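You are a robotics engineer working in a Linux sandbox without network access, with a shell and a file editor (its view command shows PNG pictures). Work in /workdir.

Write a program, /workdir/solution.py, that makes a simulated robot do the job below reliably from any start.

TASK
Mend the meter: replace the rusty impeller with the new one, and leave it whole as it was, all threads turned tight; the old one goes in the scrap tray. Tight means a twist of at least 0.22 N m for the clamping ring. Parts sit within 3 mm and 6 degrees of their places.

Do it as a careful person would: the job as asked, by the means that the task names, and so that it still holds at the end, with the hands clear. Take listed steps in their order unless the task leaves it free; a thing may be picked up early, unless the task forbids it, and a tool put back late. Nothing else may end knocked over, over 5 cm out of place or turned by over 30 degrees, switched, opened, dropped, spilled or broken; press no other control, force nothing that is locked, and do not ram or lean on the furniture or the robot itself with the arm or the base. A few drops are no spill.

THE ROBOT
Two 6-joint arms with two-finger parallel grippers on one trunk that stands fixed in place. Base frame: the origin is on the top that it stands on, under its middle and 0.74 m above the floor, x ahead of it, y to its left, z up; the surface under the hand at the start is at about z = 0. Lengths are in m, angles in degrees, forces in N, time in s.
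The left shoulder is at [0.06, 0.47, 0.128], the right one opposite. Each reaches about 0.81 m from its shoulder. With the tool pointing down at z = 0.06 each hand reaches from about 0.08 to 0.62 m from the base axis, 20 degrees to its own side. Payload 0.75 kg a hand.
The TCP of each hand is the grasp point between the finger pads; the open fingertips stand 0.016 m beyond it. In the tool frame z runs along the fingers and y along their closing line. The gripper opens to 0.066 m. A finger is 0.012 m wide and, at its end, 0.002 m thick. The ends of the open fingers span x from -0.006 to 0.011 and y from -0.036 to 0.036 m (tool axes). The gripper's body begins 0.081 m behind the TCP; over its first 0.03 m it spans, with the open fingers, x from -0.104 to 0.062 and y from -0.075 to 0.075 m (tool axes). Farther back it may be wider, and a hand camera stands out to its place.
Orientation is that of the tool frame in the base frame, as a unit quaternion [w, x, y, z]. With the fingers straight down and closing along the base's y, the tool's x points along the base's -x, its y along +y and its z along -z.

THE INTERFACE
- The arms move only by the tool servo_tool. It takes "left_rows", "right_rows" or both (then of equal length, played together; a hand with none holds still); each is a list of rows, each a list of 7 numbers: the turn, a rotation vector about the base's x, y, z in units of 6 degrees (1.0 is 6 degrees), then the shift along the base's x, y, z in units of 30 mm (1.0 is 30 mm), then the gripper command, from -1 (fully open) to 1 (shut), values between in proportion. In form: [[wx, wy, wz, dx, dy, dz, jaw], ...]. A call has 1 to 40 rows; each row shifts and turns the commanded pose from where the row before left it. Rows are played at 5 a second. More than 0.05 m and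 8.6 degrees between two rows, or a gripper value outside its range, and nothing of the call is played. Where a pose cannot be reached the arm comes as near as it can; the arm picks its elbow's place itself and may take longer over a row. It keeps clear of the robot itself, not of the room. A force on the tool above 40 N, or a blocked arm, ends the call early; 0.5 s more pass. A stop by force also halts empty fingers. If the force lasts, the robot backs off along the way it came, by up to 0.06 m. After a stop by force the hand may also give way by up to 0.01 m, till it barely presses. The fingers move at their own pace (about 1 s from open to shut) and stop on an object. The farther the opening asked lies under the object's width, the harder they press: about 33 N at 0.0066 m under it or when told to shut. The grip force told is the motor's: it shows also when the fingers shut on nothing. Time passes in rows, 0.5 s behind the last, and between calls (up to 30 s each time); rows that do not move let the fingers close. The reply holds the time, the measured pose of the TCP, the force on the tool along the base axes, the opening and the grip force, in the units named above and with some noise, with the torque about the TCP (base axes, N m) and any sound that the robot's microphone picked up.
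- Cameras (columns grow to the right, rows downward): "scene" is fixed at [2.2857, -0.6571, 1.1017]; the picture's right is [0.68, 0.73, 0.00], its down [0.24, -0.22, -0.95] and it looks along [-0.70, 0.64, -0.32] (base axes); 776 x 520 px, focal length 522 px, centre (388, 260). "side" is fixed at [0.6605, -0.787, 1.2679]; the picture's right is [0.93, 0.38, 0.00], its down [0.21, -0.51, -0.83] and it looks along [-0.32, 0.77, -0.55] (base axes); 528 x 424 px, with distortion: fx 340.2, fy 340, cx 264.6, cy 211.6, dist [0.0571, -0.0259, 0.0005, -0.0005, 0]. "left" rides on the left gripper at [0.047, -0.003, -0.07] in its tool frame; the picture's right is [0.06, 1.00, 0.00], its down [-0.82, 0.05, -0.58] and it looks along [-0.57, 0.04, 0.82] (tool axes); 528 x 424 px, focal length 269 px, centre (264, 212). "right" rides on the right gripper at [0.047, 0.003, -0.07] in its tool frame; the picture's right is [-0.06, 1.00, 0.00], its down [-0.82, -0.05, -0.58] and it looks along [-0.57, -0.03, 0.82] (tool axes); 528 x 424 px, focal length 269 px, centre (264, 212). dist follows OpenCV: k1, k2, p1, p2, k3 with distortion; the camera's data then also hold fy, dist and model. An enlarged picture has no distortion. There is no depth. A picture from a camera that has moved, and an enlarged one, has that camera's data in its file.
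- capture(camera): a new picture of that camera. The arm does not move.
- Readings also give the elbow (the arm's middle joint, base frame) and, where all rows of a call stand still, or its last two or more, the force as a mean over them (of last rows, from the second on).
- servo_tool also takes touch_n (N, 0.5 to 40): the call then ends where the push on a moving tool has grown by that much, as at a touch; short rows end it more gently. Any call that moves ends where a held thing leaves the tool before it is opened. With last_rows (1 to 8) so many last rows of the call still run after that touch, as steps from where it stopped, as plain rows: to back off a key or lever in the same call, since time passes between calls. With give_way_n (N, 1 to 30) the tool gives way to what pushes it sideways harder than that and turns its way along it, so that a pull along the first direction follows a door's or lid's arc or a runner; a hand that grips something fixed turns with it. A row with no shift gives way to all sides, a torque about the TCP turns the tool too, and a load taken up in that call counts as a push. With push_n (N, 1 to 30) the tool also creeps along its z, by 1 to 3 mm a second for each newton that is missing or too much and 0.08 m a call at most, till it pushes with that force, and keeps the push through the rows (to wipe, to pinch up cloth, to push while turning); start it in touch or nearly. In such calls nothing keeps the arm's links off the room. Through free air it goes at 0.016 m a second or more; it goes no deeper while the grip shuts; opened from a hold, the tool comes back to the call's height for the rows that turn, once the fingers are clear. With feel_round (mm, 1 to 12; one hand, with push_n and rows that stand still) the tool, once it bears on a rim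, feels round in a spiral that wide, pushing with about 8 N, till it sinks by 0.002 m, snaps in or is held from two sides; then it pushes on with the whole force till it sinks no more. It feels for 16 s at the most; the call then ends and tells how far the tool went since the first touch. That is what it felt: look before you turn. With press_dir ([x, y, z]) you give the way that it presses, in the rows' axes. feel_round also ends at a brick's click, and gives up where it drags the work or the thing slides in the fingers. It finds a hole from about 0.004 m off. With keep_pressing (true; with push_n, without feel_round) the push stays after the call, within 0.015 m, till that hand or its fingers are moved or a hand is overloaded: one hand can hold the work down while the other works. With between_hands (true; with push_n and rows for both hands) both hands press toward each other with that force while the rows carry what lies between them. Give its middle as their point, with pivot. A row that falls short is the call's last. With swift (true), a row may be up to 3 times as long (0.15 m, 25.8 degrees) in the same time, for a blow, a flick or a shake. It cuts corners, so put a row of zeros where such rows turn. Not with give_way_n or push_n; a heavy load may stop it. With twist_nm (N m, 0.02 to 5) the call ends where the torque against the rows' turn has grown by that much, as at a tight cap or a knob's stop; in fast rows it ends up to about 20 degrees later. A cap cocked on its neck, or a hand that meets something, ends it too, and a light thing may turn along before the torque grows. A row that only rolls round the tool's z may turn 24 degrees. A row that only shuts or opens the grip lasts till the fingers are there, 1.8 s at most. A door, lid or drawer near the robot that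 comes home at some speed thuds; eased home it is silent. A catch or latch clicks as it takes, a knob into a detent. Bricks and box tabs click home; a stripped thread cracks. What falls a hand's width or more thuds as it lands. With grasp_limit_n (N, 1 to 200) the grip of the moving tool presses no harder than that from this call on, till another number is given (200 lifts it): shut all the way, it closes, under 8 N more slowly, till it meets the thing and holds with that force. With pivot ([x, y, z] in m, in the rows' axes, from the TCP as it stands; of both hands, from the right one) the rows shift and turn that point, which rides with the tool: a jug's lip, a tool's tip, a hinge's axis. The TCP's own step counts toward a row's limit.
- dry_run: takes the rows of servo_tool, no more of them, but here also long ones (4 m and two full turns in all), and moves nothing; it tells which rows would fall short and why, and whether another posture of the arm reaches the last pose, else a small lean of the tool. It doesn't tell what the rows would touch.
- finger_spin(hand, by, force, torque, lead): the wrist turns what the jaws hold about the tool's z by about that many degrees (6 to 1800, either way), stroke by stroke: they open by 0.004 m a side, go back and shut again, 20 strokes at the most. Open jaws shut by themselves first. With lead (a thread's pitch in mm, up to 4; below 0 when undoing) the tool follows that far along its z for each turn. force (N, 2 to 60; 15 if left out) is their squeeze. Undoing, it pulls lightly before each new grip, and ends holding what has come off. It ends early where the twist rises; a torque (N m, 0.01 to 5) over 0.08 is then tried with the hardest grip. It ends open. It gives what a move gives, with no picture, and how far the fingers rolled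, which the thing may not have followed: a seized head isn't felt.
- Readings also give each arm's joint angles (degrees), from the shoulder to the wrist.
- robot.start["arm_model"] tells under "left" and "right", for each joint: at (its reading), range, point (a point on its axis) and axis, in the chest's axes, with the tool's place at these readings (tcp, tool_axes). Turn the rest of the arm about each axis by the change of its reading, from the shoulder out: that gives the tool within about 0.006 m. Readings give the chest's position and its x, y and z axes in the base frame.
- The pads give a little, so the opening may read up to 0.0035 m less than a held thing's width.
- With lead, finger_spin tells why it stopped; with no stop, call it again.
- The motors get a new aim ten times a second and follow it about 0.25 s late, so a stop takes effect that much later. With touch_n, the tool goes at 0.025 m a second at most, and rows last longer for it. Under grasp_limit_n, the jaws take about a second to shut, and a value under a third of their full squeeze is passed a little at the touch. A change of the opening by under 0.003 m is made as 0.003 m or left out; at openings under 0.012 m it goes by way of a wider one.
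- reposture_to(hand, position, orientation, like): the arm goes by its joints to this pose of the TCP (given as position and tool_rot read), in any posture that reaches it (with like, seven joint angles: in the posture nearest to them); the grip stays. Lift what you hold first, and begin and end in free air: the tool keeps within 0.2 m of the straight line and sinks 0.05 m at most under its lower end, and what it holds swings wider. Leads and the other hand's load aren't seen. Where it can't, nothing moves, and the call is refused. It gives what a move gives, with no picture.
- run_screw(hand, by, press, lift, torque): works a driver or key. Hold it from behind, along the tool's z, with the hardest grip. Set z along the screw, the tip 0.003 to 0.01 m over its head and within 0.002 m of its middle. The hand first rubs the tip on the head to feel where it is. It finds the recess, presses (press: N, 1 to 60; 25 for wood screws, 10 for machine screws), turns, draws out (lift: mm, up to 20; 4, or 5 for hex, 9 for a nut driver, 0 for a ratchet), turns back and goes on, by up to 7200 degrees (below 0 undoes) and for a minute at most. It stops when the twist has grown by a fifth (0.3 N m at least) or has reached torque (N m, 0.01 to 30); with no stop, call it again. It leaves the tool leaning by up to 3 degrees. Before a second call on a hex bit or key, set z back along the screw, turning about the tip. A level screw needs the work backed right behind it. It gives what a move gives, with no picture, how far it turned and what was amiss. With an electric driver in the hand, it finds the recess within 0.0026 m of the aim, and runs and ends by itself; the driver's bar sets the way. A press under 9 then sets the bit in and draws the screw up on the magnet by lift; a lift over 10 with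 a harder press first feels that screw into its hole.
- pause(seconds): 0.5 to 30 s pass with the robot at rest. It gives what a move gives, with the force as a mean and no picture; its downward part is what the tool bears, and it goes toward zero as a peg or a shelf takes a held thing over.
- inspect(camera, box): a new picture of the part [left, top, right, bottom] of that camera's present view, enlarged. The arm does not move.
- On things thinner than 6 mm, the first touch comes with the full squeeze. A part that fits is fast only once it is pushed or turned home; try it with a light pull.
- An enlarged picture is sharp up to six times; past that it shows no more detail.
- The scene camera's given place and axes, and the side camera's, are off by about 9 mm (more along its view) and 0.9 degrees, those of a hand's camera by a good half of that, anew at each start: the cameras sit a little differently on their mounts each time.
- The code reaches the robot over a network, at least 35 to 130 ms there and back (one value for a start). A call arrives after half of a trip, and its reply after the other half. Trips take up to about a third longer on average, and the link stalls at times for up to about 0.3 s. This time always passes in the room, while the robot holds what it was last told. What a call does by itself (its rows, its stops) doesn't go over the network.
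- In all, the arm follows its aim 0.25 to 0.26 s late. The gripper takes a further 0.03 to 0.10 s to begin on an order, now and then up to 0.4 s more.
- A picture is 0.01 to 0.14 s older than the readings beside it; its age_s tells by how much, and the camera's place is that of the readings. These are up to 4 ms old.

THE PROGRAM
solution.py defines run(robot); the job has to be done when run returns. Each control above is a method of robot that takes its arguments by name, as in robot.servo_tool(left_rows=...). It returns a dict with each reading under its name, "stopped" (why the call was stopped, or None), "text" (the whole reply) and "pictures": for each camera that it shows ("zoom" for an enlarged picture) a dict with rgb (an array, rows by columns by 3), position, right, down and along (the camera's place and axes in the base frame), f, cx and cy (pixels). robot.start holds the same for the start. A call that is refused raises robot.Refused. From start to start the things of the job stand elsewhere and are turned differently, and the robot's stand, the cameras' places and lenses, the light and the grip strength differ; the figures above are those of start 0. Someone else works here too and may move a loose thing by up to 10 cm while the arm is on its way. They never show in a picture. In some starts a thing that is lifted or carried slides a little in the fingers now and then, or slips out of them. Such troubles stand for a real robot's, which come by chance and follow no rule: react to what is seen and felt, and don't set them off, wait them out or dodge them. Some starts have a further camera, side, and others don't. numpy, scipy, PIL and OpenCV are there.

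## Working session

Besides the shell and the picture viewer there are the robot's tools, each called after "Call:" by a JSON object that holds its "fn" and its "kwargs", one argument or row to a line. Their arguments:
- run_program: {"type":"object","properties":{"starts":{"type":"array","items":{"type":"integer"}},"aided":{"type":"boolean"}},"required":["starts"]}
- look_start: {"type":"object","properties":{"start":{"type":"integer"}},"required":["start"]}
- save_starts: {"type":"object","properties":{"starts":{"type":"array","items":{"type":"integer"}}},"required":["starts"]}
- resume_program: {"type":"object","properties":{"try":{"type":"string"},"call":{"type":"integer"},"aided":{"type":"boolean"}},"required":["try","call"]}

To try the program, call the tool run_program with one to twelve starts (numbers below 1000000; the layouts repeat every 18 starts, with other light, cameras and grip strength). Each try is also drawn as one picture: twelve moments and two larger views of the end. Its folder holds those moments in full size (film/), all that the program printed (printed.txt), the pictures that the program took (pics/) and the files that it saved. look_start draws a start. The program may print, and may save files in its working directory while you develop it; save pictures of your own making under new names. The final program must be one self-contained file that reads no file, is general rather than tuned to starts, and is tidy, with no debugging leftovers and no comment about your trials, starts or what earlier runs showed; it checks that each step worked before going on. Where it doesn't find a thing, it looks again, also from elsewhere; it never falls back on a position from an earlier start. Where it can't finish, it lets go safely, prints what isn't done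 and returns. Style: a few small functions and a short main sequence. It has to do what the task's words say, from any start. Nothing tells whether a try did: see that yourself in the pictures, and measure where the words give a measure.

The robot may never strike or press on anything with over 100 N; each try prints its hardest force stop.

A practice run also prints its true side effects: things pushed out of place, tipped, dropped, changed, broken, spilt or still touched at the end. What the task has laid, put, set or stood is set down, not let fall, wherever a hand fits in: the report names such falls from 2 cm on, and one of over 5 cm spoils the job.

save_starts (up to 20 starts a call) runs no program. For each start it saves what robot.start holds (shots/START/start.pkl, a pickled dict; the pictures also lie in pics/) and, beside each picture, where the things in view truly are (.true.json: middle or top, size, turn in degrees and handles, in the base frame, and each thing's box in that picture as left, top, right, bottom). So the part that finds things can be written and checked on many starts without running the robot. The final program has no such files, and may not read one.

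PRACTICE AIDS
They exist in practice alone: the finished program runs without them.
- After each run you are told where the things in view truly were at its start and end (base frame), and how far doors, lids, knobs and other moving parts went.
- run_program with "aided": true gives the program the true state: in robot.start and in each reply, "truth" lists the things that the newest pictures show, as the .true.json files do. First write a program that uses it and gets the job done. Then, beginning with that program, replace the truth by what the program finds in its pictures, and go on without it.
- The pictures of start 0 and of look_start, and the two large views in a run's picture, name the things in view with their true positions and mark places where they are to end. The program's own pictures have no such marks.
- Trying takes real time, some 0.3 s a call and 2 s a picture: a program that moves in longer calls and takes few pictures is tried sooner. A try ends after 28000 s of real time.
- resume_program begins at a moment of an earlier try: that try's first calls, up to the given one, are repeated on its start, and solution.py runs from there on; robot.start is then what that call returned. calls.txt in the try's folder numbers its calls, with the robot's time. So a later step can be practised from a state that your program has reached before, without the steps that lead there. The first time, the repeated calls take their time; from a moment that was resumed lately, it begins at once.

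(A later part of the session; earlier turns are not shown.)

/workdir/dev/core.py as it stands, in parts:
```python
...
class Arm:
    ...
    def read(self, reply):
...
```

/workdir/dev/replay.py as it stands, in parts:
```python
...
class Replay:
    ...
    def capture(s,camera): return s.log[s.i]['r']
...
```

Call:
{"fn": "run_program", "kwargs": {
  "starts": [201,110,111,112,113,114,115,116,117,118],
  "aided": true
}}

```text
start 201: the program ran to its end; ended at 658 s after 445 calls; force stops 0; side effects: none; picture: runs/035_start201/film.png
truly, at the start (base frame, m): new impeller middle [0.149, -0.082, 0.025], turned 137.0 degrees; meter register middle [0.245, 0.0, 0.087], turned 90.0 degrees; meter hood middle [0.245, 0.0, 0.077], turned 90.0 degrees; scrap top [0.02, 0.14, 0.004], turned 90.0 degrees; scrap tray middle [0.02, 0.14, 0.015], turned 90.0 degrees
truly, at the end (base frame, m): new impeller middle [0.246, 0.0, 0.053], turned 135.0 degrees; meter register middle [0.246, 0.0, 0.087], turned 92.0 degrees; meter hood middle [0.245, 0.0, 0.077], turned 91.0 degrees; rusty impeller middle [0.008, 0.139, 0.029], turned 90.0 degrees; scrap top [0.02, 0.14, 0.004], turned 90.0 degrees
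The meter is mended.

start 110: the program ran to its end; ended at 724 s after 458 calls; force stops 0; side effects: none; picture: runs/035_start110/film.png
truly, at the start (base frame, m): new impeller middle [0.15, -0.16, 0.025], turned 50.0 degrees; meter register middle [0.244, 0.032, 0.087], turned 135.0 degrees; meter hood middle [0.244, 0.032, 0.077], turned 135.0 degrees; scrap top [0.151, -0.028, 0.004], turned 135.0 degrees; scrap tray middle [0.151, -0.028, 0.015], turned 135.0 degrees
truly, at the end (base frame, m): new impeller middle [0.245, 0.033, 0.053], turned 50.0 degrees; meter register middle [0.245, 0.032, 0.087], turned 134.0 degrees; meter hood middle [0.244, 0.032, 0.077], turned 135.0 degrees; rusty impeller middle [0.149, -0.025, 0.029], turned 135.0 degrees; scrap top [0.151, -0.028, 0.004], turned 135.0 degrees
The meter is mended.

start 111: the program crashed; ended at 617 s after 386 calls; force stops 0; side effects: none; picture: runs/035_start111/film.png
truly, at the start (base frame, m): new impeller middle [0.149, -0.082, 0.025], turned 137.0 degrees; meter register middle [0.245, 0.0, 0.087], turned 90.0 degrees; meter hood middle [0.245, 0.0, 0.077], turned 90.0 degrees; scrap tray middle [0.02, 0.14, 0.015], turned 90.0 degrees
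truly, at the end (base frame, m): new impeller middle [0.244, 0.0, 0.053], turned 135.0 degrees; sealing plate middle [0.245, 0.0, 0.07], turned 89.0 degrees; meter register middle [0.271, -0.271, 0.013], turned 93.0 degrees; clamping ring middle [0.245, 0.0, 0.066], turned 63.0 degrees; meter hood middle [0.382, -0.062, 0.027], turned 90.0 degrees; rusty impeller middle [0.013, 0.144, 0.029], turned 89.0 degrees; scrap top [0.02, 0.14, 0.004], turned 90.0 degrees; scrap tray middle [0.02, 0.14, 0.015], turned 90.0 degrees; water meter leaflet middle [-0.168, 0.004, 0.133], turned 87.0 degrees
Trying again: the register is not where it was
Stopped: -1.003030303030303 is not a number from -1 to 1. Not done: refit register, refit hood
Traceback (most recent call last):
  File "/workdir/dev/harness.py", line 104, in run
    try: core.run(robot)
         ~~~~~~~~^^^^^^^
  File "/workdir/dev/core.py", line 1351, in run
    shop.make_way()
    ~~~~~~~~~~~~~^^
  File "/workdir/dev/harness.py", line 38, in g
    try: r=f(*a,**k)
           ~^^^^^^^^
  File "/workdir/dev/core.py", line 922, in make_way
    self.travel(arm, pointing_down(place, HIGH, arm.chain.bearing(place)), HIGH)
    ~~~~~~~~~~~^^^^^^^^^^^^^^^^^^^^^^^^^^^^^^^^^^^^^^^^^^^^^^^^^^^^^^^^^^^^^^^^^
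  File "/workdir/dev/core.py", line 909, in travel
    arm.rise(height)
    ~~~~~~~~^^^^^^^^
  File "/workdir/dev/core.py", line 720, in rise
    self.glide(start.raised(0.02), 0.04)
    ~~~~~~~~~~^^^^^^^^^^^^^^^^^^^^^^^^^^
  File "/workdir/dev/harness.py", line 38, in g
    try: r=f(*a,**k)
           ~^^^^^^^^
  File "/workdir/dev/core.py", line 703, in glide
    self.play(aims + [after + self.lead(after - before) for before, after in zip(path, path[1:])])
    ~~~~~~~~~^^^^^^^^^^^^^^^^^^^^^^^^^^^^^^^^^^^^^^^^^^^^^^^^^^^^^^^^^^^^^^^^^^^^^^^^^^^^^^^^^^^^^
  File "/workdir/dev/core.py", line 675, in play
    self.read(self.robot.servo_tool(**{self.name + "_rows": rows}, **options))
              ~~~~~~~~~~~~~~~~~~~~~^^^^^^^^^^^^^^^^^^^^^^^^^^^^^^^^^^^^^^^^^^
  File "/workdir/dev/harness.py", line 16, in call
    r=getattr(s.robot,n)(**kw); G.n+=1; G.t=r.get('time_s',G.t); G.reply=r
Refused: -1.003030303030303 is not a number from -1 to 1

start 112: the program ran to its end; ended at 668 s after 460 calls; force stops 0; side effects: none; picture: runs/035_start112/film.png
truly, at the start (base frame, m): new impeller middle [0.123, -0.055, 0.025], turned 176.0 degrees; meter register middle [0.245, 0.0, 0.087], turned 90.0 degrees; meter hood middle [0.245, 0.0, 0.077], turned 90.0 degrees; scrap top [0.02, 0.14, 0.004], turned 90.0 degrees; scrap tray middle [0.02, 0.14, 0.015], turned 90.0 degrees
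truly, at the end (base frame, m): new impeller middle [0.245, 0.0, 0.053], turned 177.0 degrees; meter register middle [0.245, -0.001, 0.087], turned 89.0 degrees; meter hood middle [0.245, 0.0, 0.077], turned 89.0 degrees; rusty impeller middle [0.012, 0.142, 0.029], turned 90.0 degrees; scrap top [0.02, 0.14, 0.004], turned 90.0 degrees
The meter is mended.

start 113: the program crashed; ended at 678 s after 440 calls; force stops 0; side effects: none; picture: runs/035_start113/film.png
truly, at the start (base frame, m): new impeller middle [0.067, -0.067, 0.025], turned 90.0 degrees; meter register middle [0.173, -0.103, 0.087], turned 45.0 degrees; meter hood middle [0.173, -0.103, 0.077], turned 45.0 degrees
truly, at the end (base frame, m): sealing plate middle [0.173, -0.103, 0.07], turned 45.0 degrees; meter register middle [0.187, -0.279, 0.013], turned 50.0 degrees; clamping ring middle [0.173, -0.103, 0.066], turned 122.0 degrees; meter hood middle [0.314, -0.154, 0.027], turned 45.0 degrees; rusty impeller middle [0.114, 0.15, 0.029], turned 45.0 degrees; scrap top [0.113, 0.156, 0.004], turned 45.0 degrees; scrap tray middle [0.113, 0.156, 0.015], turned 45.0 degrees
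Trying again: the scrap tray is not where it was
Trying again: the register is not where it was
Stopped: -1.003030303030303 is not a number from -1 to 1. Not done: refit register, refit hood
Traceback (most recent call last):
  File "/workdir/dev/harness.py", line 104, in run
    try: core.run(robot)
         ~~~~~~~~^^^^^^^
  File "/workdir/dev/core.py", line 1351, in run
    shop.make_way()
    ~~~~~~~~~~~~~^^
  File "/workdir/dev/harness.py", line 38, in g
    try: r=f(*a,**k)
           ~^^^^^^^^
  File "/workdir/dev/core.py", line 922, in make_way
    self.travel(arm, pointing_down(place, HIGH, arm.chain.bearing(place)), HIGH)
    ~~~~~~~~~~~^^^^^^^^^^^^^^^^^^^^^^^^^^^^^^^^^^^^^^^^^^^^^^^^^^^^^^^^^^^^^^^^^
  File "/workdir/dev/core.py", line 909, in travel
    arm.rise(height)
    ~~~~~~~~^^^^^^^^
  File "/workdir/dev/core.py", line 720, in rise
    self.glide(start.raised(0.02), 0.04)
    ~~~~~~~~~~^^^^^^^^^^^^^^^^^^^^^^^^^^
  File "/workdir/dev/harness.py", line 38, in g
    try: r=f(*a,**k)
           ~^^^^^^^^
  File "/workdir/dev/core.py", line 703, in glide
    self.play(aims + [after + self.lead(after - before) for before, after in zip(path, path[1:])])
    ~~~~~~~~~^^^^^^^^^^^^^^^^^^^^^^^^^^^^^^^^^^^^^^^^^^^^^^^^^^^^^^^^^^^^^^^^^^^^^^^^^^^^^^^^^^^^^
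  File "/workdir/dev/core.py", line 675, in play
    self.read(self.robot.servo_tool(**{self.name + "_rows": rows}, **options))
              ~~~~~~~~~~~~~~~~~~~~~^^^^^^^^^^^^^^^^^^^^^^^^^^^^^^^^^^^^^^^^^^
  File "/workdir/dev/harness.py", line 16, in call
    r=getattr(s.robot,n)(**kw); G.n+=1; G.t=r.get('time_s',G.t); G.reply=r
Refused: -1.003030303030303 is not a number from -1 to 1

start 114: the program ran to its end; ended at 647 s after 448 calls; force stops 0; side effects: none; picture: runs/035_start114/film.png
truly, at the start (base frame, m): new impeller middle [0.124, -0.029, 0.025], turned 13.0 degrees; meter register middle [0.245, 0.05, 0.087], turned 90.0 degrees; meter hood middle [0.245, 0.05, 0.077], turned 90.0 degrees; scrap tray middle [0.02, 0.19, 0.015], turned 90.0 degrees
truly, at the end (base frame, m): new impeller middle [0.246, 0.049, 0.053], turned 13.0 degrees; meter register middle [0.246, 0.05, 0.087], turned 87.0 degrees; meter hood middle [0.245, 0.05, 0.077], turned 89.0 degrees; rusty impeller middle [0.013, 0.195, 0.029], turned 90.0 degrees; scrap top [0.02, 0.19, 0.004], turned 90.0 degrees
The meter is mended.

start 115: the program ran to its end; ended at 787 s after 529 calls; force stops 0; side effects: none; picture: runs/035_start115/film.png
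truly, at the start (base frame, m): new impeller middle [0.141, -0.071, 0.025], turned 142.0 degrees; meter register middle [0.245, 0.0, 0.087], turned 90.0 degrees; meter hood middle [0.245, 0.0, 0.077], turned 90.0 degrees; scrap top [0.02, 0.14, 0.004], turned 90.0 degrees; scrap tray middle [0.02, 0.14, 0.015], turned 90.0 degrees
truly, at the end (base frame, m): new impeller middle [0.245, 0.001, 0.053], turned 142.0 degrees; sealing plate middle [0.245, 0.0, 0.07], turned -90.0 degrees; meter register middle [0.245, -0.191, 0.013], turned 91.0 degrees; clamping ring middle [0.279, -0.07, 0.041], turned -69.0 degrees; meter hood middle [0.38, -0.068, 0.027], turned 92.0 degrees; rusty impeller middle [0.029, 0.14, 0.029], turned 90.0 degrees; scrap top [0.02, 0.14, 0.004], turned 90.0 degrees
Trying again: the plate is not in its seat
Trying again: stopped in row 4 (right hand): the held thing left the tool
Trying again: the ring is not in its seat
Trying again: the ring does not stand upright
Stopped: the ring is nowhere to be seen. Not done: refit ring, refit register, refit hood

start 116: the program ran to its end; ended at 809 s after 545 calls; force stops 1, the hardest at 54 N; side effects: none; picture: runs/035_start116/film.png
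truly, at the start (base frame, m): new impeller middle [0.146, -0.039, 0.025], turned -76.0 degrees; meter register middle [0.18, -0.244, 0.087], turned -45.0 degrees; meter hood middle [0.18, -0.244, 0.077], turned -45.0 degrees; scrap top [0.438, -0.184, 0.004], turned -45.0 degrees; scrap tray middle [0.438, -0.184, 0.015], turned -45.0 degrees
truly, at the end (base frame, m): new impeller middle [0.181, -0.245, 0.053], turned -78.0 degrees; meter register middle [0.18, -0.244, 0.087], turned -44.0 degrees; meter hood middle [0.18, -0.244, 0.077], turned -44.0 degrees; rusty impeller middle [0.442, -0.187, 0.029], turned -39.0 degrees; scrap top [0.438, -0.184, 0.004], turned -45.0 degrees; scrap tray middle [0.438, -0.184, 0.015], turned -45.0 degrees
Trying again: stopped in row 3 (right hand): the held thing left the tool
Trying again: stopped in row 14 (right hand): the force on the tool passed its limit at 54 N (the readings are from after the stop)
Trying again: the new impeller is not where it was
Trying again: the new impeller is not where it was
Trying again: the new impeller is not where it was
The meter is mended.

start 117: the program ran to its end; ended at 671 s after 450 calls; force stops 0; side effects: none; picture: runs/035_start117/film.png
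truly, at the start (base frame, m): new impeller middle [0.025, -0.224, 0.025], turned -89.0 degrees; meter register middle [0.245, 0.0, 0.087], turned 90.0 degrees; meter hood middle [0.245, 0.0, 0.077], turned 90.0 degrees; scrap top [0.02, 0.14, 0.004], turned 90.0 degrees; scrap tray middle [0.02, 0.14, 0.015], turned 90.0 degrees
truly, at the end (base frame, m): new impeller middle [0.245, 0.0, 0.053], turned -88.0 degrees; meter register middle [0.246, 0.0, 0.087], turned 85.0 degrees; meter hood middle [0.245, 0.0, 0.077], turned 89.0 degrees; rusty impeller middle [0.013, 0.142, 0.029], turned 90.0 degrees; scrap top [0.02, 0.14, 0.004], turned 90.0 degrees
The meter is mended.

start 118: the program ran to its end; ended at 651 s after 435 calls; force stops 0; side effects: none; picture: runs/035_start118/film.png
truly, at the start (base frame, m): new impeller middle [0.366, 0.036, 0.025], turned -153.0 degrees; meter register middle [0.245, 0.05, 0.087], turned 90.0 degrees; meter hood middle [0.245, 0.05, 0.077], turned 90.0 degrees; scrap top [0.02, 0.19, 0.004], turned 90.0 degrees; scrap tray middle [0.02, 0.19, 0.015], turned 90.0 degrees
truly, at the end (base frame, m): meter register middle [0.245, 0.05, 0.087], turned 89.0 degrees; meter hood middle [0.245, 0.05, 0.077], turned 89.0 degrees; rusty impeller middle [0.01, 0.192, 0.029], turned 82.0 degrees; scrap top [0.02, 0.19, 0.004], turned 90.0 degrees
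The meter is mended.
```

```bash
cd /workdir && python3 dev/sm.py 035 2>&1 | cut -c1-190 | grep -v "File\|Traceback"
```

```text
== 035_start110  cpu 62 rss 346
   twist (0.15, 0.59) maxFz 11.4 unlocated 0
== 035_start111  cpu 54 rss 355
   scrap rusty |  218 341.1 FIT rusty impeller pic 218 [0.47 0.48] step [ 0.4 -0.1 3. 0. 0. 0. ] err [-3.1 -6.5 3. ] tilt 0.0/0 yaw 91/89.0
   refit register |  384 615.8 NOFIT register pic 384 [0.] step ([ 242.1 -195.3 21. ] y93 t0.0) TRUE [0.263, -0.25, 0.013] tilt 0
   refit register |  384 615.8 XX Mishap the register is not where it was
   refit register |  try: r=f(*a,**k)
   refit register |  try: r=f(*a,**k)
   refit register |  self.read(self.robot.servo_tool(**{self.name + "_rows": rows}, **options))
   refit register |  r=getattr(s.robot,n)(**kw); G.n+=1; G.t=r.get('time_s',G.t); G.reply=r
   twist (0.17, 0.62) maxFz 15.9 unlocated 0
== 035_start112  cpu 61 rss 326
   lay_aside plate |  186 276.8 FIT plate pic 186 [0.56 0.56] step [-5.6 -3.8 0.8 0. 0. 0. ] err [ 1. -0.9 0.8] tilt 0.0/0 yaw 90/90.0
   scrap rusty |  215 309.4 FIT rusty impeller pic 215 [0.5 0.5] step [-1. -0.1 3.5 0. 0. 0. ] err [-0.9 1.9 3.5] tilt 0.0/0 yaw 89/90.0
   twist (0.16, 0.8) maxFz 11.5 unlocated 0
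== 035_start113  cpu 57 rss 391
   scrap rusty |  237 360.2 XX Mishap the scrap tray is not where it was
   refit new |  296 439.1 NOFIT new impeller pic 296 [0. 0.] step ([ 176.9 -106.1 146.3] y61 t0.0) TRUE [0.173, -0.101, 0.12] tilt 0
   refit new |  300 443.4 NOFIT new impeller pic 300 [0. 0.] step ([ 176.8 -106.8 125.3] y60 t0.2) TRUE [0.173, -0.102, 0.099] tilt 0
   refit register |  438 676.4 NOFIT register pic 438 [0.] step ([ 233.4 -245.9 21. ] y48 t0.0) TRUE [0.187, -0.279, 0.013] tilt 0
   refit register |  438 676.4 XX Mishap the register is not where it was
   refit register |  try: r=f(*a,**k)
   refit register |  try: r=f(*a,**k)
   refit register |  self.read(self.robot.servo_tool(**{self.name + "_rows": rows}, **options))
   refit register |  r=getattr(s.robot,n)(**kw); G.n+=1; G.t=r.get('time_s',G.t); G.reply=r
   twist (0.22, 0.75) maxFz 11.2 unlocated 0
== 035_start114  cpu 60 rss 342
   twist (0.18, 0.64) maxFz 11.9 unlocated 0
== 035_start115  cpu 70 rss 415
   refit plate |  294 425.1 FIT plate pic 294 [0.58 0.57] step [-0.3 -1.4 6.1 0. 0. 0. ] err [ 2.1 -4.4 6.1] tilt 0.0/0 yaw 90/90.0
   refit plate |  294 425.1 XX Mishap the plate is not in its seat
   refit plate |  310 440.9 FIT plate pic 310 [0.49 0.49] step [ 0.6 1.7 -7.3 0. 0. 0. ] err [ 2.3 -2.5 -0.9] tilt 0.7/1 yaw 75/90.0
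   refit ring |  339 477.0 !! stopped in row 4 (right hand): the held thing left the tool; the commanded pose is now the measured one | heard None
   refit ring |  339 477.0 XX Mishap stopped in row 4 (right hand): the held thing left the tool
   refit ring |  374 528.2 ** TILTED ring [0.245, -0.001, 0.118] 179
   refit ring |  374 528.2 FIT ring pic 374 [0.29 0.36] step [ 1.5 1.4 -3. -6.4 8. 0. ] err [ 2. -3. -3.1] tilt 10.9/179 yaw -141/140.0
   refit ring |  378 533.6 ** TILTED ring [0.244, 0.0, 0.102] 170
   refit ring |  378 533.6 FIT ring pic 378 [0.35 0.37] step [ 0.5 0.7 0.5 -6.7 8.7 0.1] err [ 2.9 -1.9 -2.4] tilt 0.6/170 yaw -142/139.0
   refit ring |  385 541.8 ** TILTED ring [0.245, 0.0, 0.075] 178
   refit ring |  385 541.8 FIT ring pic 385 [0.39 0.43] step [-0.5 -0.1 -3. -8.1 10.5 0.1] err [ 2.4 -2.8 -6.2] tilt 1.6/178 yaw -142/139.0
   refit ring |  409 578.3 FIT ring pic 409 [0.39 0.4 ] step [ 4.3 -0.9 2.5 0. 0. 0. ] err [ 1.6 -1.9 -3.3] tilt 0.0/179 yaw 90/-161.0
   refit ring |  409 578.3 XX Mishap the ring is not in its seat
   refit ring |  413 587.2 FIT ring pic 413 [0.46 0.48] step [ 5.4 -2.7 0.3 1.4 10. -0. ] err [ 0.8 -3.4 -4.5] tilt 10.1/179 yaw 90/-161.0
   refit ring |  429 615.0 FIT ring pic 429 [0.33 0.37] step [ -1. -0.4 -10.7 4.8 -6.2 0. ] err [ 2.5 -2.3 -15.3] tilt 7.7/180 yaw -142/139.0
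   refit ring |  432 619.1 ** TILTED ring [0.247, 0.002, 0.112] 172
   refit ring |  432 619.1 FIT ring pic 432 [0.32 0.38] step [ 1.3 1.2 -0.2 5.2 -6.6 0. ] err [ 0.3 -4.1 -14.7] tilt 0.1/172 yaw -142/140.0
   refit ring |  439 627.5 FIT ring pic 439 [0.34 0.39] step [ 1. 1.1 5. -6.3 8.1 0.1] err [-0.6 -5.5 -9.4] tilt 18.7/173 yaw -142/139.0
   refit ring |  445 651.9 ** TILTED ring [0.279, -0.07, 0.041] 121
   refit ring |  445 651.9 FIT ring pic 445 [0. 0.31] step [ -3.7 8.4 8.5 -10.1 -6.3 -0. ] err [-34.3 73.5 35.9] tilt 11.9/121 yaw 90/-69.0
   refit ring |  445 651.9 XX Mishap the ring does not stand upright
   refit ring |  450 661.8 NOFIT ring pic 450 [0. 0.] step ([247.3 -3. 80. ] y90 t0.0) TRUE [0.279, -0.07, 0.041] tilt 121
   refit ring |  527 781.9 XX Trouble the ring is nowhere to be seen
   twist (0.08, 0.07) maxFz 10.6 unlocated 0
== 035_start116  cpu 68 rss 443
   lay_aside ring |  140 223.3 !! stopped in row 3 (right hand): the held thing left the tool; the commanded pose is now the measured one | heard None
   lay_aside ring |  140 223.3 XX Mishap stopped in row 3 (right hand): the held thing left the tool
   lay_aside ring |  157 251.7 !! stopped in row 14 (right hand): the force on the tool passed its limit at 54 N (the readings are from after the stop); the commanded pose is now the measure
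   lay_aside ring |  157 251.7 XX Mishap stopped in row 14 (right hand): the force on the tool passed its limit at 54 N (the readings are from after the stop)
   refit new |  259 385.7 ** MOVED new impeller [0.148, -0.042, 0.025] [0.18, -0.089, 0.025] -76.0 -78.0
   refit new |  259 385.7 NOFIT new impeller pic 259 [0.] step ([145.9 -42.1 52. ] y-0 t0.0) TRUE [0.18, -0.089, 0.025] tilt 0
   refit new |  259 385.7 XX Mishap the new impeller is not where it was
   refit new |  280 416.1 NOFIT new impeller pic 280 [0.] step ([ 252. -348. 52.] y-0 t0.0) TRUE [0.18, -0.089, 0.025] tilt 0
   refit new |  280 416.1 XX Mishap the new impeller is not where it was
   refit new |  300 444.9 NOFIT new impeller pic 300 [0.13] step ([ 321. -387. 52.] y-0 t0.0) TRUE [0.18, -0.089, 0.025] tilt 0
   refit new |  300 444.9 XX Mishap the new impeller is not where it was
   twist (0.16, 0.58) maxFz 10.5 unlocated 0
== 035_start117  cpu 60 rss 349
   refit plate |  290 413.3 FIT plate pic 290 [0.59 0.59] step [-0.6 1.3 4.8 0. 0. 0. ] err [1.4 1.9 4.8] tilt 0.0/2 yaw 90/90.0
   twist (0.18, 0.68) maxFz 11.3 unlocated 0
== 035_start118  cpu 59 rss 351
   twist (0.16, 0.83) maxFz 10.9 unlocated 0
== 035_start201  cpu 64 rss 352
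   lay_aside plate |  185 283.4 FIT plate pic 185 [0.51 0.51] step [11. -3.2 -1.2 0. 0. 0. ] err [ 1.6 -1.6 -1.2] tilt 0.0/0 yaw 90/89.0
   refit plate |  288 409.4 FIT plate pic 288 [0.59 0.59] step [-0.7 -1.3 5.6 0. 0. 0. ] err [-1.7 -2.6 5.6] tilt 0.0/2 yaw 90/90.0
   twist (0.15, 0.81) maxFz 11.2 unlocated 0
```

```bash
cd /workdir && awk '$1>=322 && $1<=376' runs/035_start115/log.txt | cut -c1-170; echo; awk '$1>=126 && $1<=175' runs/035_start116/log.txt | cut -c1-190
```

```text
 322  454.5       look 322 [ 0.1 -0.1 -0.3  0.  -0.  -0. ] 
 322  454.5     FIT plate pic 322 [0.55 0.57] step [-0.2 -1.2 -1.3  2.  -0.4  0. ] err [ 2.7 -2.4 -1.3] tilt 2.0/2 yaw 90/90.0
 322  454.5  CKPT 7 322
 322  454.5  refit ring
 322  454.5   pick right ring ([247.3  -3.   77. ] y90 t0.0)
 322  454.5    make_way right
 322  454.5    take_hold right ring ([0. 0. 0.] y-150 t0.0)
 323  457.3       set_opening r 0.066 p[247.3  -3.3 135.9] wr7 F[ 0.4 -2.5 -3.7] T0.06 w66.0
 324  458.1       glide r miss [-0.6 -0.7 -1.8 -0.3 -0.  -0. ] p[246.7  -4.1 148.2] wr7 F[ -5.4 -11.1  -3. ] T-0.1 w66.0
 325  460.3       glide r miss [ 0.6 -1.7  1.7 -0.6  0.3 -0.5] p[ 363.  -186.8  151.7] wr21 F[7.5 6.9 1.4] T-0.11 w66.0
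 326  461.7       glide r miss [-1.6  0.6  0.7  0.2 -0.2 -0. ] p[ 360.8 -184.5   79.7] wr21 F[ 1.8 -0.5  3. ] T-0.07 w66.0
 327  461.7       look 327 [-0.5  0.6  0.2  0.  -0.   0. ] 
 327  461.7     FIT ring pic 327 [0.61] step [-0.1 -0.   0.   0.   0.   0. ] err [ 0.3 -3.1  0. ] tilt 0.0/0 yaw -145/31.0
 328  463.7       glide r miss [-0.6  0.3 -0.4  0.2 -0.2  0.6] p[ 361.7 -184.9   64.6] wr22 F[-0.3  1.   4.5] T-0.08 w66.0
 329  464.9       glide r miss [-0.2  0.5 -0.1  0.2 -0.1  0.2] p[ 362.1 -184.7   56.7] wr21 F[-0.2  0.   2.4] T0.07 w66.0
 330  465.9       glide r miss [ 0.6 -0.3  0.7  0.  -0.  -0.1] p[ 362.9 -185.5   53.5] wr21 F[0.8 1.  4.2] T0.01 w66.0
 331  466.9       glide r miss [-0.1  0.6  0.5 -0.   0.1 -0.1] p[ 362.2 -184.5   49.5] wr21 F[0.7 0.  2.9] T0.1 w66.0
 332  466.9       look 332 [-0.3 -0.2  0.1 -0.   0.  -0. ] 
 332  466.9     FIT ring pic 332 [0.6] step [-0. -0.  0.  0.  0.  0.] err [ 0.3 -3.1  0. ] tilt 0.0/0 yaw -145/31.0
 333  469.0       glide r miss [-0.5  0.4 -0.1 -0.1  0.1 -0.1] p[ 361.8 -184.7   34.5] wr21 F[0.2 1.1 2.9] T-0.15 w66.0
 334  470.0       glide r miss [ 0.4 -0.5  0.2 -0.1  0.1 -0.1] p[ 362.6 -185.6   27. ] wr21 F[0.2 1.7 3. ] T-0.1 w66.0
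 335  471.0       glide r miss [ 0.5 -0.6  0.2  0.2 -0.3 -0. ] p[ 362.8 -185.7   23.2] wr21 F[0.7 0.2 4. ] T-0.07 w66.0
 336  472.1       glide r miss [-0.4  0.1  0.1  0.2 -0.3  0.1] p[ 361.9 -185.1   19.1] wr21 F[0.5 0.9 2.7] T-0.02 w66.0
 337  473.7       set_opening r 0 p[ 361.5 -185.3   18.1] wr22 F[-0.4 -2.6  2.3] T0.06 w56.6
 338  474.9      glide r miss [ 1.4  1.6 -1.5  0.1  0.2 -0. ] p[ 362.9 -183.7   36.6] wr21 F[ 0.7  1.1 -6.7] T0.05 w56.6
 339  477.0     !! stopped in row 4 (right hand): the held thing left the tool; the commanded pose is now the measured one | heard None
 339  477.0     XX Mishap stopped in row 4 (right hand): the held thing left the tool
 339  477.0   PRINT Trying again: stopped in row 4 (right hand): the held thing left the tool
 339  477.0   recover ring
 340  479.6      set_opening r 0.066 p[ 360.3 -185.9  132.7] wr21 F[-1.8 -0.5  0.2] T-0.05 w65.7
 341  480.4      glide r miss [-0.2 -0.4 -3.1  0.4 -0.3 -0. ] p[ 360.1 -186.4  146.9] wr21 F[ 0.5 -0.5 -4.6] T0.06 w65.7
 341  480.4    lies_in_meter right ring
 341  480.4    sweep right 0.2
 342  481.6       glide r miss [ 0.2  0.8  0.3 -0.1  0.1 -0.1] p[ 360.3 -185.6  167.1] wr21 F[ 0.4 -0.3 -4.9] T0.1 w65.7
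 343  482.6       glide r miss [-0.7 -0.6  0.5  0.3 -0.2 -0.1] p[ 359.3 -187.   200.5] wr21 F[ 0.3  1.1 -4.5] T-0.03 w65.7
 344  487.1       glide r miss [ 1.5 -0.2  0.2 -1.1  3.  -0.5] p[ 361.5 -186.6  200.7] wr150 F[-8.9 -6.5 -4.7] T-0.07 w65.7
 345  487.9       glide r miss [-1.8  0.2 -0.1  0.   0.2  0.7] p[ 358.3 -186.1  199.9] wr151 F[7.8 6.5 1.6] T-0.08 w65.7
 347  490.2       roll r -1.047 p[ 357.6 -186.8  200.2] wr91 F[ 6.3  5.3 -0.2] T0.08 w65.7
 349  492.5       roll r -1.047 p[ 356.8 -186.8  199.8] wr31 F[5.1 3.  0.1] T0.09 w65.7
 351  494.8       roll r -1.047 p[ 355.  -188.2  200.3] wr-29 F[-1.7 -3.8 -4.1] T0.08 w65.7
 353  497.2       roll r -1.047 p[ 355.1 -187.9  204.6] wr-89 F[-3.4 -4.5 -1.9] T0.08 w65.7
 355  499.6       roll r -1.047 p[ 353.7 -185.6  204.5] wr-149 F[-6.8 -6.8 -4.1] T0.1 w65.7
 356  499.6    choose_sighting ring
 356  499.6   pick right ring ([247.3  -3.   77. ] y90 t0.0)
 356  499.6    make_way right
 356  499.6    take_hold right ring ([0. 0. 0.] y-150 t0.0)
 356  499.6       set_opening r 0.066 p[ 353.7 -185.6  204.5] wr-149 F[-6.8 -6.8 -4.1] T0.1 w65.7
 357  505.7       glide r miss [ 4.4  0.2 -3.9  2.  -1.8 -1.5] p[ 373.4 -230.8  200.6] wr26 F[5.3 5.2 1.1] T-0.07 w65.7
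 358  507.5       glide r miss [ 1.  -0.1 -0.1 -0.   0.2  0.2] p[ 370.  -231.1   78.9] wr27 F[1.1 0.3 2.9] T-0.05 w65.7
 359  507.5       look 359 [0.4 0.5 0.3 0.  0.  0. ] 
 359  507.5     FIT ring pic 359 [0.46] step [-0.1  1.4  0.   0.   0.   0. ] 
 360  509.6       glide r miss [ 0.2 -0.   0.5 -0.1  0.2  0.4] p[ 369.1 -229.6   64.7] wr27 F[0.5 0.1 3.6] T0.02 w65.7
 361  510.6       glide r miss [ 0.1  0.3 -0.5 -0.1  0.2  0.5] p[ 368.9 -229.3   56.3] wr27 F[0.6 0.3 3. ] T0.11 w65.7
 362  511.7       glide r miss [-0.5 -0.2 -1.2 -0.   0.1 -0.2] p[ 368.3 -229.8   51.4] wr27 F[0.4 1.  1.9] T0.08 w65.7
 363  512.7       glide r miss [-1.4 -0.9 -0.2 -0.2  0.6 -0.4] p[ 367.5 -230.5   48.8] wr26 F[-2.7 -1.8  1.8] T0.01 w65.7
 364  512.7       look 364 [-0.1  0.1 -0.1  0.   0.   0. ] 
 364  512.7     FIT ring pic 364 [0.44] step [-0.1 -0.2  0.   0.   0.   0. ] 
 365  514.9       glide r miss [ 1.2  1.5  2.5  0.3 -0.4 -0.3] p[ 369.9 -228.3   36.4] wr26 F[1.5 0.4 2.2] T-0.16 w65.7
 366  515.9       glide r miss [ 1.5 -0.2 -0.5 -0.3 -0.1  0. ] p[ 370.2 -230.    27.2] wr27 F[1.2 0.7 3.8] T-0.13 w65.7
 367  517.0       glide r miss [-0.5 -0.1 -0.6 -0.2 -0.1  0.3] p[ 368.3 -229.8   22.5] wr27 F[0.7 0.1 3.2] T0.0 w65.7
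 368  518.1       glide r miss [-0.2  0.1 -0.3 -0.4 -0.   0.3] p[ 368.6 -229.6   18.7] wr27 F[0.5 0.4 3.6] T-0.01 w65.7
 369  519.8       set_opening r 0 p[ 368.4 -229.7   18.5] wr27 F[4.  2.7 7.2] T0.02 w56.6
 370  521.0      glide r miss [ 0.6  0.3 -0.6 -0.1 -0.1  0.1] p[ 369.  -229.4   37.9] wr27 F[ 1.4  0.4 -5.3] T0.01 w56.6
 371  522.4      glide r miss [-0.6  0.3  0.  -0.1 -0.1 -0.3] p[ 367.8 -229.4  131. ] wr26 F[ 0.9  0.  -5.4] T-0.07 w56.6
 371  522.4   put right ring ([247.3  -3.   77. ] y90 t0.0)
 371  522.4    lower right ([247.3  -3.   80. ] y8 t0.0)
 372  527.4       glide r miss [-0.8 -1.7 -1.9 -1.6  1.8 -0.3] p[246.6  -4.6 129.1] wr150 F[ -5.1 -13.3  -3.8] T-0.11 w56.6
 373  528.2       glide r miss [ 1.  -1.  -2.3 -0.7  0.8  0.3] p[248.4  -4.  128.1] wr150 F[ 5.7 14.5  0.5] T-0.04 w56.6
 374  528.2       ** TILTED ring [0.245, -0.001, 0.118] 179
 374  528.2       look 374 [-0.2 -0.7 -0.1  0.1 -0.   0. ] 
 374  528.2     FIT ring pic 374 [0.29 0.36] step [ 1.5  1.4 -3.  -6.4  8.   0. ] err [ 2.  -3.  -3.1] tilt 10.9/179 yaw -141/140.0
 375  531.2       glide r miss [-1.9 -0.9  1.5  0.2 -0.1  1.2] p[243.6  -5.5 121. ] wr151 F[ 4.8 12.  -1.9] T0.09 w56.6
 376  532.4       glide r miss [ 0.1 -1.1 -1.3  0.1 -0.2  0.1] p[245.6  -5.7 114.7] wr150 F[-1.2 -0.7  0.8] T0.1 w56.6

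 126  193.4       roll r 5.236 p[ 181.9 -245.8   77.7] wr149 F[-2.7 -3.8  6.7] T-0.14 w56.5
 126  193.4     let_go right
 127  194.6        set_opening r 0.066 p[ 181.9 -245.    77.1] wr150 F[-0.1 -0.9  2.7] T-0.07 w66.0
 128  195.8        glide r miss [ 0.4  1.4  0.2  0.1 -0.2  0.2] p[ 182.3 -243.6   97.3] wr150 F[ 0.7  1.  -4.4] T-0.03 w66.0
 129  196.6        glide r miss [ 0.2 -0.3  0.9 -0.3 -0.1  0. ] p[ 182.  -245.3  113. ] wr150 F[-0.1  1.2 -5. ] T0.06 w66.0
 129  196.6     take_hold right ring ([0. 0. 0.] y136 t0.0) 0.113
 129  196.6        set_opening r 0.066 p[ 182.  -245.3  113. ] wr150 F[-0.1  1.2 -5. ] T0.06 w66.0
 131  206.3        glide r miss [-0.6 -0.8  0.2  0.2 -0.1  0.7] p[ 182.  -246.9  113.3] wr-149 F[-2.1 -4.2 -2.6] T0.09 w66.0
 132  207.1        glide r miss [ 0.1  0.2 -0.3  0.  -0.1 -0.5] p[ 182.7 -245.8  114.2] wr-151 F[-2.2 -3.1 -0.2] T0.11 w66.0
 133  207.1        look 133 [ 0.1  0.3  0.1 -0.   0.   0. ] 
 134  208.4        glide r miss [ 0.1 -0.7  0.1 -0.1  0.  -0.6] p[ 182.6 -246.7   99.4] wr-151 F[ 0.  -0.4  3.3] T-0.07 w66.0
 135  209.4        glide r miss [-0.7 -0.8 -0.1  0.   0.1  0.2] p[ 181.9 -246.8   89.3] wr-150 F[0.9 0.7 4.5] T-0.09 w66.0
 136  210.4        glide r miss [ 1.   0.2 -0.  -0.1 -0.1  0.3] p[ 183.6 -245.8   84.4] wr-149 F[0.9 1.1 4.7] T0.07 w66.0
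 137  211.3        glide r miss [ 0.9  0.8  0.8  0.  -0.1 -0.1] p[ 183.5 -245.2   80.3] wr-150 F[ 0.8 -0.3  4.2] T0.1 w66.0
 138  213.0        set_opening r 0 p[ 181.9 -244.6   79.4] wr-150 F[1.  2.4 3.2] T-0.04 w57.4
 139  221.2       roll r 5.236 p[ 182.7 -245.8   79.4] wr149 F[0.9 0.  6.5] T-0.1 w57.3
 140  223.3      !! stopped in row 3 (right hand): the held thing left the tool; the commanded pose is now the measured one | heard None
 140  223.3      XX Mishap stopped in row 3 (right hand): the held thing left the tool
 140  223.3   PRINT Trying again: stopped in row 3 (right hand): the held thing left the tool
 140  223.3   recover ring
 141  224.8      set_opening r 0.066 p[ 183.5 -243.7   97. ] wr150 F[1.2 2.2 0.3] T0.01 w66.0
 142  226.0      glide r miss [-0.7 -1.4 -0.4 -0.1  0.2 -0. ] p[ 182.8 -245.   116.5] wr150 F[ 0.2  0.1 -5. ] T0.03 w66.0
 143  227.0      glide r miss [-0.6 -0.7  0.4  0.1 -0.1 -0.1] p[ 182.9 -244.3  150.4] wr150 F[ 1.3  0.  -4.1] T0.08 w66.0
 143  227.0    lies_in_meter right ring
 144  232.0       glide r miss [-1.5 -3.8 -1.4 -2.2  0.5  0.5] p[ 181.  -249.8  149. ] wr-0 F[-1.5 -1.8 -0.9] T0.14 w66.0
 145  232.8       glide r miss [ 2.4  3.7  2.7 -0.3 -0.1 -0.1] p[ 185.  -242.3  129.7] wr-1 F[-0.1  1.5  3.3] T0.09 w66.0
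 146  232.8       look 146 [ 0.  -0.2  0.9 -0.  -0.   0. ] 
 146  232.8     FIT ring pic 146 [0.55 0.56] step [ 0.3  0.5 -0.2  0.   0.   0. ] err [ 2.9 -1.5 -2.2] tilt 0.0/0 yaw 136/71.0
 146  232.8   pick right ring ([  -9. -219.   19.] y136 t0.0)
 146  232.8    make_way right
 146  232.8    unscrew right ring
 147  235.1       glide r miss [ 0.3  1.2 -2.2  0.1 -0.3 -0.4] p[ 185.3 -241.4  147.8] wr-1 F[ 1.3 -0.3 -3.9] T0.09 w66.0
 148  240.1       glide r miss [-1.1 -2.  -0.8  1.5  1.1  0.6] p[ 181.8 -247.5  149.2] wr-149 F[2.9 6.8 1.8] T0.16 w66.0
 149  240.8       glide r miss [-0.3  0.9  0.5 -0.1  0.2 -0.2] p[ 182.6 -244.7  130.5] wr-150 F[1.9 0.3 3.1] T0.12 w66.0
 149  240.8     take_hold right ring ([0. 0. 0.] y136 t0.0) 0.1305
 149  240.8        set_opening r 0.066 p[ 182.6 -244.7  130.5] wr-150 F[1.9 0.3 3.1] T0.12 w66.0
 150  241.6        glide r miss [ 0.8  0.1  0.8 -0.2  0.1 -0.2] p[ 183.7 -245.5  115.6] wr-150 F[-1.   1.3  3.6] T-0.13 w66.0
 151  241.6        look 151 [-0.1  0.2  0.4  0.1  0.   0. ] 
 152  243.1        glide r miss [-1.2  0.9 -0.6 -0.3  0.   0.3] p[ 181.7 -244.7  100.4] wr-150 F[1.5 0.3 3.4] T0.08 w66.0
 153  244.1        glide r miss [ 0.8 -0.3  0.7 -0.1  0.2 -0.2] p[ 183.7 -245.8   90.8] wr-150 F[-0.5  0.3  3.2] T-0.07 w66.0
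 154  245.1        glide r miss [ 0.1  0.5  0.6  0.2 -0.   0.2] p[ 183.  -245.1   85.8] wr-150 F[ 0.9 -0.9  3. ] T0.07 w66.0
 155  246.0        glide r miss [ 0.8  0.1  0.1 -0.   0.1 -0.2] p[ 183.7 -245.4   79.9] wr-150 F[-0.8  0.1  3.2] T-0.09 w66.0
 156  248.1        set_opening r 0 p[ 182.  -246.    78.3] wr-150 F[-0.9  1.8  4.6] T-0.04 w57.3
 157  251.7      !! stopped in row 14 (right hand): the force on the tool passed its limit at 54 N (the readings are from after the stop); the commanded pose is now the measured one | heard 
 157  251.7      XX Mishap stopped in row 14 (right hand): the force on the tool passed its limit at 54 N (the readings are from after the stop)
 157  251.7   PRINT Trying again: stopped in row 14 (right hand): the force on the tool passed its limit at 54 N (the readings are from after the stop)
 157  251.7   recover ring
 158  253.5      set_opening r 0.066 p[ 148.8 -249.8   77.8] wr-61 F[-0.5  1.5 -0.3] T0.07 w66.0
 159  254.7      glide r miss [ 1.5 -0.6 -0.5  0.  -0.3 -0.2] p[ 150.2 -250.4   97.4] wr-61 F[ 0.2 -0.1 -5.7] T0.05 w66.0
 160  255.8      glide r miss [-1.4 -1.5 -0.7  0.2  0.2 -0.2] p[ 147.3 -251.3  149.3] wr-62 F[ 0.9 -0.4 -4. ] T0.09 w66.0
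 160  255.8    lies_in_meter right ring
 161  258.0       glide r miss [ 0.5 -0.6  1.   0.1  1.6 -0.4] p[ 183.1 -246.6  151. ] wr-1 F[-5.1 -4.4 -2.1] T-0.1 w66.0
 162  259.0       glide r miss [ 0.9  1.5  0.3 -0.1  0.1  0.7] p[ 183.5 -244.6  127.3] wr0 F[2.1 0.4 3.6] T0.1 w66.0
 163  259.0       look 163 [ 0.3  0.  -0.   0.   0.1  0.1] 
 163  259.0     FIT ring pic 163 [0.57 0.57] step [0.3 0.2 0.5 0.  0.  0. ] err [ 2.9 -1.8 -1.5] tilt 0.0/0 yaw 136/53.0
 163  259.0   pick right ring ([  -9. -219.   19.] y136 t0.0)
 163  259.0    make_way right
 163  259.0    unscrew right ring
 164  261.4       glide r miss [-0.5  0.8 -0.8 -0.   0.1 -0.1] p[ 183.2 -243.7  149.2] wr-0 F[ 1.4 -0.3 -4.4] T0.09 w66.0
 165  266.4       glide r miss [-1.1 -6.2 -0.6 -2.5 -1.4  0.1] p[ 181.7 -252.   149.4] wr-149 F[-0.9 -1.8 -1.8] T0.12 w66.0
 166  267.1       glide r miss [ 1.8  3.6  2.2 -0.2 -0.3 -1. ] p[ 184.7 -242.2  132.2] wr-151 F[-1.2  1.1  3.9] T-0.11 w66.0
 166  267.1     take_hold right ring ([0. 0. 0.] y136 t0.0) 0.1322
 166  267.1        set_opening r 0.066 p[ 184.7 -242.2  132.2] wr-151 F[-1.2  1.1  3.9] T-0.11 w66.0
 167  267.9        glide r miss [-0.3  0.3  0.3 -0.1 -0.1  0.3] p[ 182.6 -245.6  115.7] wr-150 F[-0.5  1.5  3.4] T-0.08 w66.0
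 168  267.9        look 168 [0.2 0.3 0.4 0.  0.  0. ] 
 169  269.3        glide r miss [ 0.6  0.7 -0.8  0.3 -0.4  0.2] p[ 183.4 -245.1  100.3] wr-150 F[-0.6  1.6  2.8] T0.08 w66.0
 170  270.3        glide r miss [-0.  -0.1 -0.1 -0.3 -0.2  0.2] p[ 182.8 -246.    90.3] wr-150 F[-0.2  0.4  3. ] T0.1 w66.0
 171  271.3        glide r miss [ 0.2  0.3 -0.3 -0.2 -0.1  0.2] p[ 183.1 -245.5   85. ] wr-150 F[0.2 0.9 3.7] T0.13 w66.0
 172  272.2        glide r miss [-0.3  0.4  0.  -0.3  0.  -0.4] p[ 182.6 -245.4   80.5] wr-150 F[-1.3  0.2  2.5] T0.04 w66.0
 173  273.9        set_opening r 0 p[ 182.1 -245.3   80.2] wr-151 F[1.1 1.3 4.1] T0.01 w56.7
 174  282.1       roll r 5.236 p[ 182.6 -246.    80. ] wr148 F[-0.2  0.2  1.9] T-0.15 w56.5
 175  283.3       glide r miss [ 0.1  0.1 -0.2 -0.1 -0.2  1.1] p[ 182.7 -245.9   95.8] wr149 F[-0.2  0.2 -5.3] T-0.08 w56.5
```

```bash
cd /workdir && cat > solution.py <<'E'
import numpy as np
def run(robot):
    r=robot.start
    def show(r,tag):
        c=robot.capture(camera='right')
        t=[(t['centre'],t['tilt'],t['yaw']) for t in c['truth'] if t['name']=='clamping ring']
        print(tag,r['right_position'],r['right_force'],r['right_moment'],r['right_grip_width'],r['right_grasp_force'],r.get('stopped'),r.get('heard'),t)
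    show(r,'start')
    for k in range(12):
        r=robot.servo_tool(right_rows=[[0,0,8/6,0,0,0,1]]*2)
        show(r,k)
        if r['stopped']: print(r['text']); break
E
sed -n 150,160p runs/035_start116/calls.txt
```

```text
150 241.6 s servo_tool
151 241.7 s capture
152 243.1 s servo_tool
153 244.1 s servo_tool
154 245.1 s servo_tool
155 246.0 s servo_tool
156 248.1 s servo_tool
157 251.7 s servo_tool
158 253.5 s servo_tool
159 254.7 s servo_tool
160 255.8 s servo_tool
```

Call:
{"fn": "resume_program", "kwargs": {
  "try": "035_start116",
  "call": 156,
  "aided": true
}}

```text
start 116: the program ran to its end; ended at 256 s after 13 calls; force stops 1, the hardest at 47 N; side effects: wm ring is still touched; picture: runs/036_start116/film.png
truly, at the start (base frame, m): new impeller middle [0.146, -0.039, 0.025], turned -76.0 degrees; meter register middle [0.18, -0.244, 0.087], turned -45.0 degrees; meter hood middle [0.18, -0.244, 0.077], turned -45.0 degrees; scrap top [0.438, -0.184, 0.004], turned -45.0 degrees; scrap tray middle [0.438, -0.184, 0.015], turned -45.0 degrees
truly, at the end (base frame, m): new impeller middle [0.146, -0.039, 0.025], turned -76.0 degrees; sealing plate middle [0.18, -0.244, 0.07], turned -45.0 degrees; meter register middle [0.315, -0.384, 0.013], turned -44.0 degrees; clamping ring middle [0.18, -0.244, 0.071], turned 73.0 degrees; meter hood middle [0.264, -0.118, 0.027], turned -45.0 degrees; scrap top [0.438, -0.184, 0.004], turned -45.0 degrees; scrap tray middle [0.438, -0.184, 0.015], turned -45.0 degrees; water meter leaflet middle [0.481, 0.036, 0.133], turned -49.0 degrees
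start [0.1806, -0.2479, 0.0784] [-1.0, 0.9, 5.1] [-0.15, 0.23, -0.02] 0.0573 28.7 None None [([0.18, -0.244, 0.071], 0, 71.0)]
0 [0.1805, -0.2478, 0.0783] [-2.3, 0.2, 2.7] [-0.02, -0.09, -0.44] 0.0569 27.2 None None [([0.18, -0.244, 0.071], 0, 73.0)]
1 [0.1786, -0.2444, 0.0785] [-4.3, 2.6, 3.9] [-0.16, 0.11, -0.49] 0.057 28.1 None None [([0.18, -0.244, 0.071], 0, 73.0)]
2 [0.1717, -0.2399, 0.0785] [-7.8, 6.3, 3.1] [0.25, 0.05, -0.56] 0.0536 27.8 None None [([0.18, -0.244, 0.071], 0, 73.0)]
3 [0.1644, -0.2397, 0.0778] [-14.2, 5.4, 7.6] [0.06, 0.07, -0.48] 0.0484 28.7 None None [([0.18, -0.244, 0.071], 0, 73.0)]
4 [0.1561, -0.2432, 0.0772] [-21.1, -1.7, 15.2] [-0.14, 0.15, -0.51] 0.0409 28.4 None None [([0.18, -0.244, 0.071], 0, 73.0)]
5 [0.1544, -0.2449, 0.0774] [1.3, 1.6, 2.3] [-0.16, 0.0, 0.11] 0.039 28.6 stopped in row 2 (right hand): the force on the tool passed its limit at 47 N (the readings are from after the stop); the commanded pose is now the measured one None [([0.18, -0.244, 0.071], 0, 73.0)]
time_s: 256.4
left_position: [0.3011, 0.449, 0.3192]
left_tool_rot: [0.006, 0.096, 0.995, 0.007]
left_force: [0.2, 0.3, 0.3]
left_moment: [0.03, -0.02, -0.04]
left_grip_width: 0.066
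left_grasp_force: 0.0
left_joint angles: [5.7, -20.1, 0.0, 92.9, -0.9, 106.5, -5.6]
left_elbow: [0.0131, 0.475, 0.4301]
right_position: [0.1544, -0.2449, 0.0774]
right_tool_rot: [-0.038, -0.004, 0.999, -0.013]
right_force: [1.3, 1.6, 2.3]
right_moment: [-0.16, 0.0, 0.11]
right_grip_width: 0.039
right_grasp_force: 28.6
right_joint angles: [64.5, -11.3, 0.0, 132.9, 3.9, 61.7, 62.1]
right_elbow: [0.06, -0.47, 0.434]
right joints allow a turn about the tool's z of: [110.0, -230.0]
chest position: [-0.0002, -0.0, 0.1279]
chest axes: [[1.0, 0.0001, 0.0], [-0.0001, 1.0, 0.0], [0.0, 0.0, 1.0]]
stops so far: 1, the hardest at 47 N
stopped in row 2 (right hand): the force on the tool passed its limit at 47 N (the readings are from after the stop); the commanded pose is now the measured one
```

```bash
cd /workdir && cat > solution.py <<'E'
import numpy as np
def run(robot):
    r=robot.start
    def show(r,tag):
        c=robot.capture(camera='right')
        t=[(t['centre'],t['foot_top_z'],t['tilt'],t['yaw']) for t in c['truth'] if t['name']=='clamping ring']
        print(tag,r['right_position'],r['right_force'],r['right_moment'],r['right_grip_width'],r.get('stopped'),r.get('heard'),t)
    show(r,'start')
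    for k in range(8):
        r=robot.servo_tool(right_rows=[[0,0,0,0,0,2/30,1]])
        show(r,k)
        if r['stopped']: break
    for k in range(5):
        r=robot.servo_tool(right_rows=[[0,0,-4/6,0,0,0,1]])
        show(r,'cw%d'%k)
        if r['stopped']: break
E
python3 - <<'E'
import json
print(open('/workdir/runs/035_start116/calls.txt').read().split('\n')[136:141])
E
```

```text
['137 211.3 s servo_tool', '138 213.0 s servo_tool', '139 221.2 s servo_tool', '140 223.3 s servo_tool', '141 224.8 s servo_tool']
```

Call:
{"fn": "resume_program", "kwargs": {
  "try": "035_start116",
  "call": 139,
  "aided": true
}}

```text
start 116: the program ran to its end; ended at 232 s after 27 calls; force stops 0; side effects: wm ring is still touched; picture: runs/037_start116/film.png
truly, at the start (base frame, m): new impeller middle [0.146, -0.039, 0.025], turned -76.0 degrees; meter register middle [0.18, -0.244, 0.087], turned -45.0 degrees; meter hood middle [0.18, -0.244, 0.077], turned -45.0 degrees; scrap top [0.438, -0.184, 0.004], turned -45.0 degrees; scrap tray middle [0.438, -0.184, 0.015], turned -45.0 degrees
truly, at the end (base frame, m): new impeller middle [0.146, -0.039, 0.025], turned -76.0 degrees; sealing plate middle [0.18, -0.244, 0.07], turned -45.0 degrees; meter register middle [0.315, -0.384, 0.013], turned -44.0 degrees; clamping ring middle [0.178, -0.246, 0.077], turned 53.0 degrees; meter hood middle [0.264, -0.118, 0.027], turned -45.0 degrees; scrap top [0.438, -0.184, 0.004], turned -45.0 degrees; scrap tray middle [0.438, -0.184, 0.015], turned -45.0 degrees; water meter leaflet middle [0.481, 0.036, 0.133], turned -49.0 degrees
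start [0.1816, -0.2475, 0.0803] [0.3, 0.3, 6.2] [-0.22, -0.09, -0.08] 0.0573 None None [([0.18, -0.244, 0.071], [0.063, 0.079], 0, 72.0)]
0 [0.1815, -0.2474, 0.0803] [-0.7, -1.0, 0.7] [0.08, -0.18, -0.08] 0.0573 None None [([0.18, -0.244, 0.071], [0.063, 0.079], 0, 72.0)]
1 [0.1815, -0.2474, 0.0803] [1.9, 1.1, -4.1] [0.23, -0.2, -0.03] 0.0573 None None [([0.18, -0.244, 0.071], [0.063, 0.079], 0, 72.0)]
2 [0.1813, -0.2474, 0.0813] [3.6, 3.7, -6.9] [0.23, -0.22, -0.02] 0.0573 None None [([0.18, -0.244, 0.072], [0.064, 0.08], 0, 72.0)]
3 [0.1812, -0.2474, 0.0827] [4.2, 6.2, -9.3] [0.2, -0.18, -0.02] 0.0573 None None [([0.18, -0.245, 0.073], [0.065, 0.081], 0, 72.0)]
4 [0.1794, -0.2506, 0.0847] [2.7, 3.1, -4.4] [0.08, -0.12, -0.04] 0.0573 None None [([0.178, -0.248, 0.075], [0.067, 0.084], 1, 72.0)]
5 [0.1791, -0.2509, 0.0858] [0.2, -0.1, -5.2] [0.17, -0.05, -0.09] 0.0588 None None [([0.178, -0.247, 0.073], [0.062, 0.084], 5, 73.0)]
6 [0.179, -0.2508, 0.0867] [0.8, -1.3, -6.6] [0.07, -0.1, -0.01] 0.0576 None None [([0.178, -0.248, 0.074], [0.063, 0.084], 5, 73.0)]
7 [0.1791, -0.2504, 0.0881] [0.4, 0.5, -5.8] [0.1, -0.11, -0.11] 0.0576 None None [([0.179, -0.247, 0.075], [0.064, 0.086], 5, 73.0)]
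cw0 [0.1794, -0.2506, 0.0895] [1.7, 1.6, -4.0] [-0.09, 0.1, 0.12] 0.0576 None None [([0.179, -0.247, 0.076], [0.065, 0.087], 5, 69.0)]
cw1 [0.1787, -0.2502, 0.0897] [0.3, 1.1, -6.5] [0.09, -0.12, 0.13] 0.0576 None None [([0.178, -0.247, 0.076], [0.066, 0.087], 5, 66.0)]
cw2 [0.1798, -0.2507, 0.09] [2.4, 1.2, -3.2] [-0.06, 0.07, 0.08] 0.0576 None None [([0.179, -0.247, 0.077], [0.066, 0.088], 5, 61.0)]
cw3 [0.1793, -0.2499, 0.0903] [2.4, 3.0, -3.7] [-0.09, -0.02, 0.13] 0.0576 None None [([0.179, -0.246, 0.077], [0.066, 0.088], 5, 57.0)]
cw4 [0.1791, -0.2498, 0.0904] [1.6, 2.1, -3.2] [-0.03, -0.07, 0.1] 0.0576 None None [([0.178, -0.246, 0.077], [0.066, 0.088], 5, 53.0)]
```

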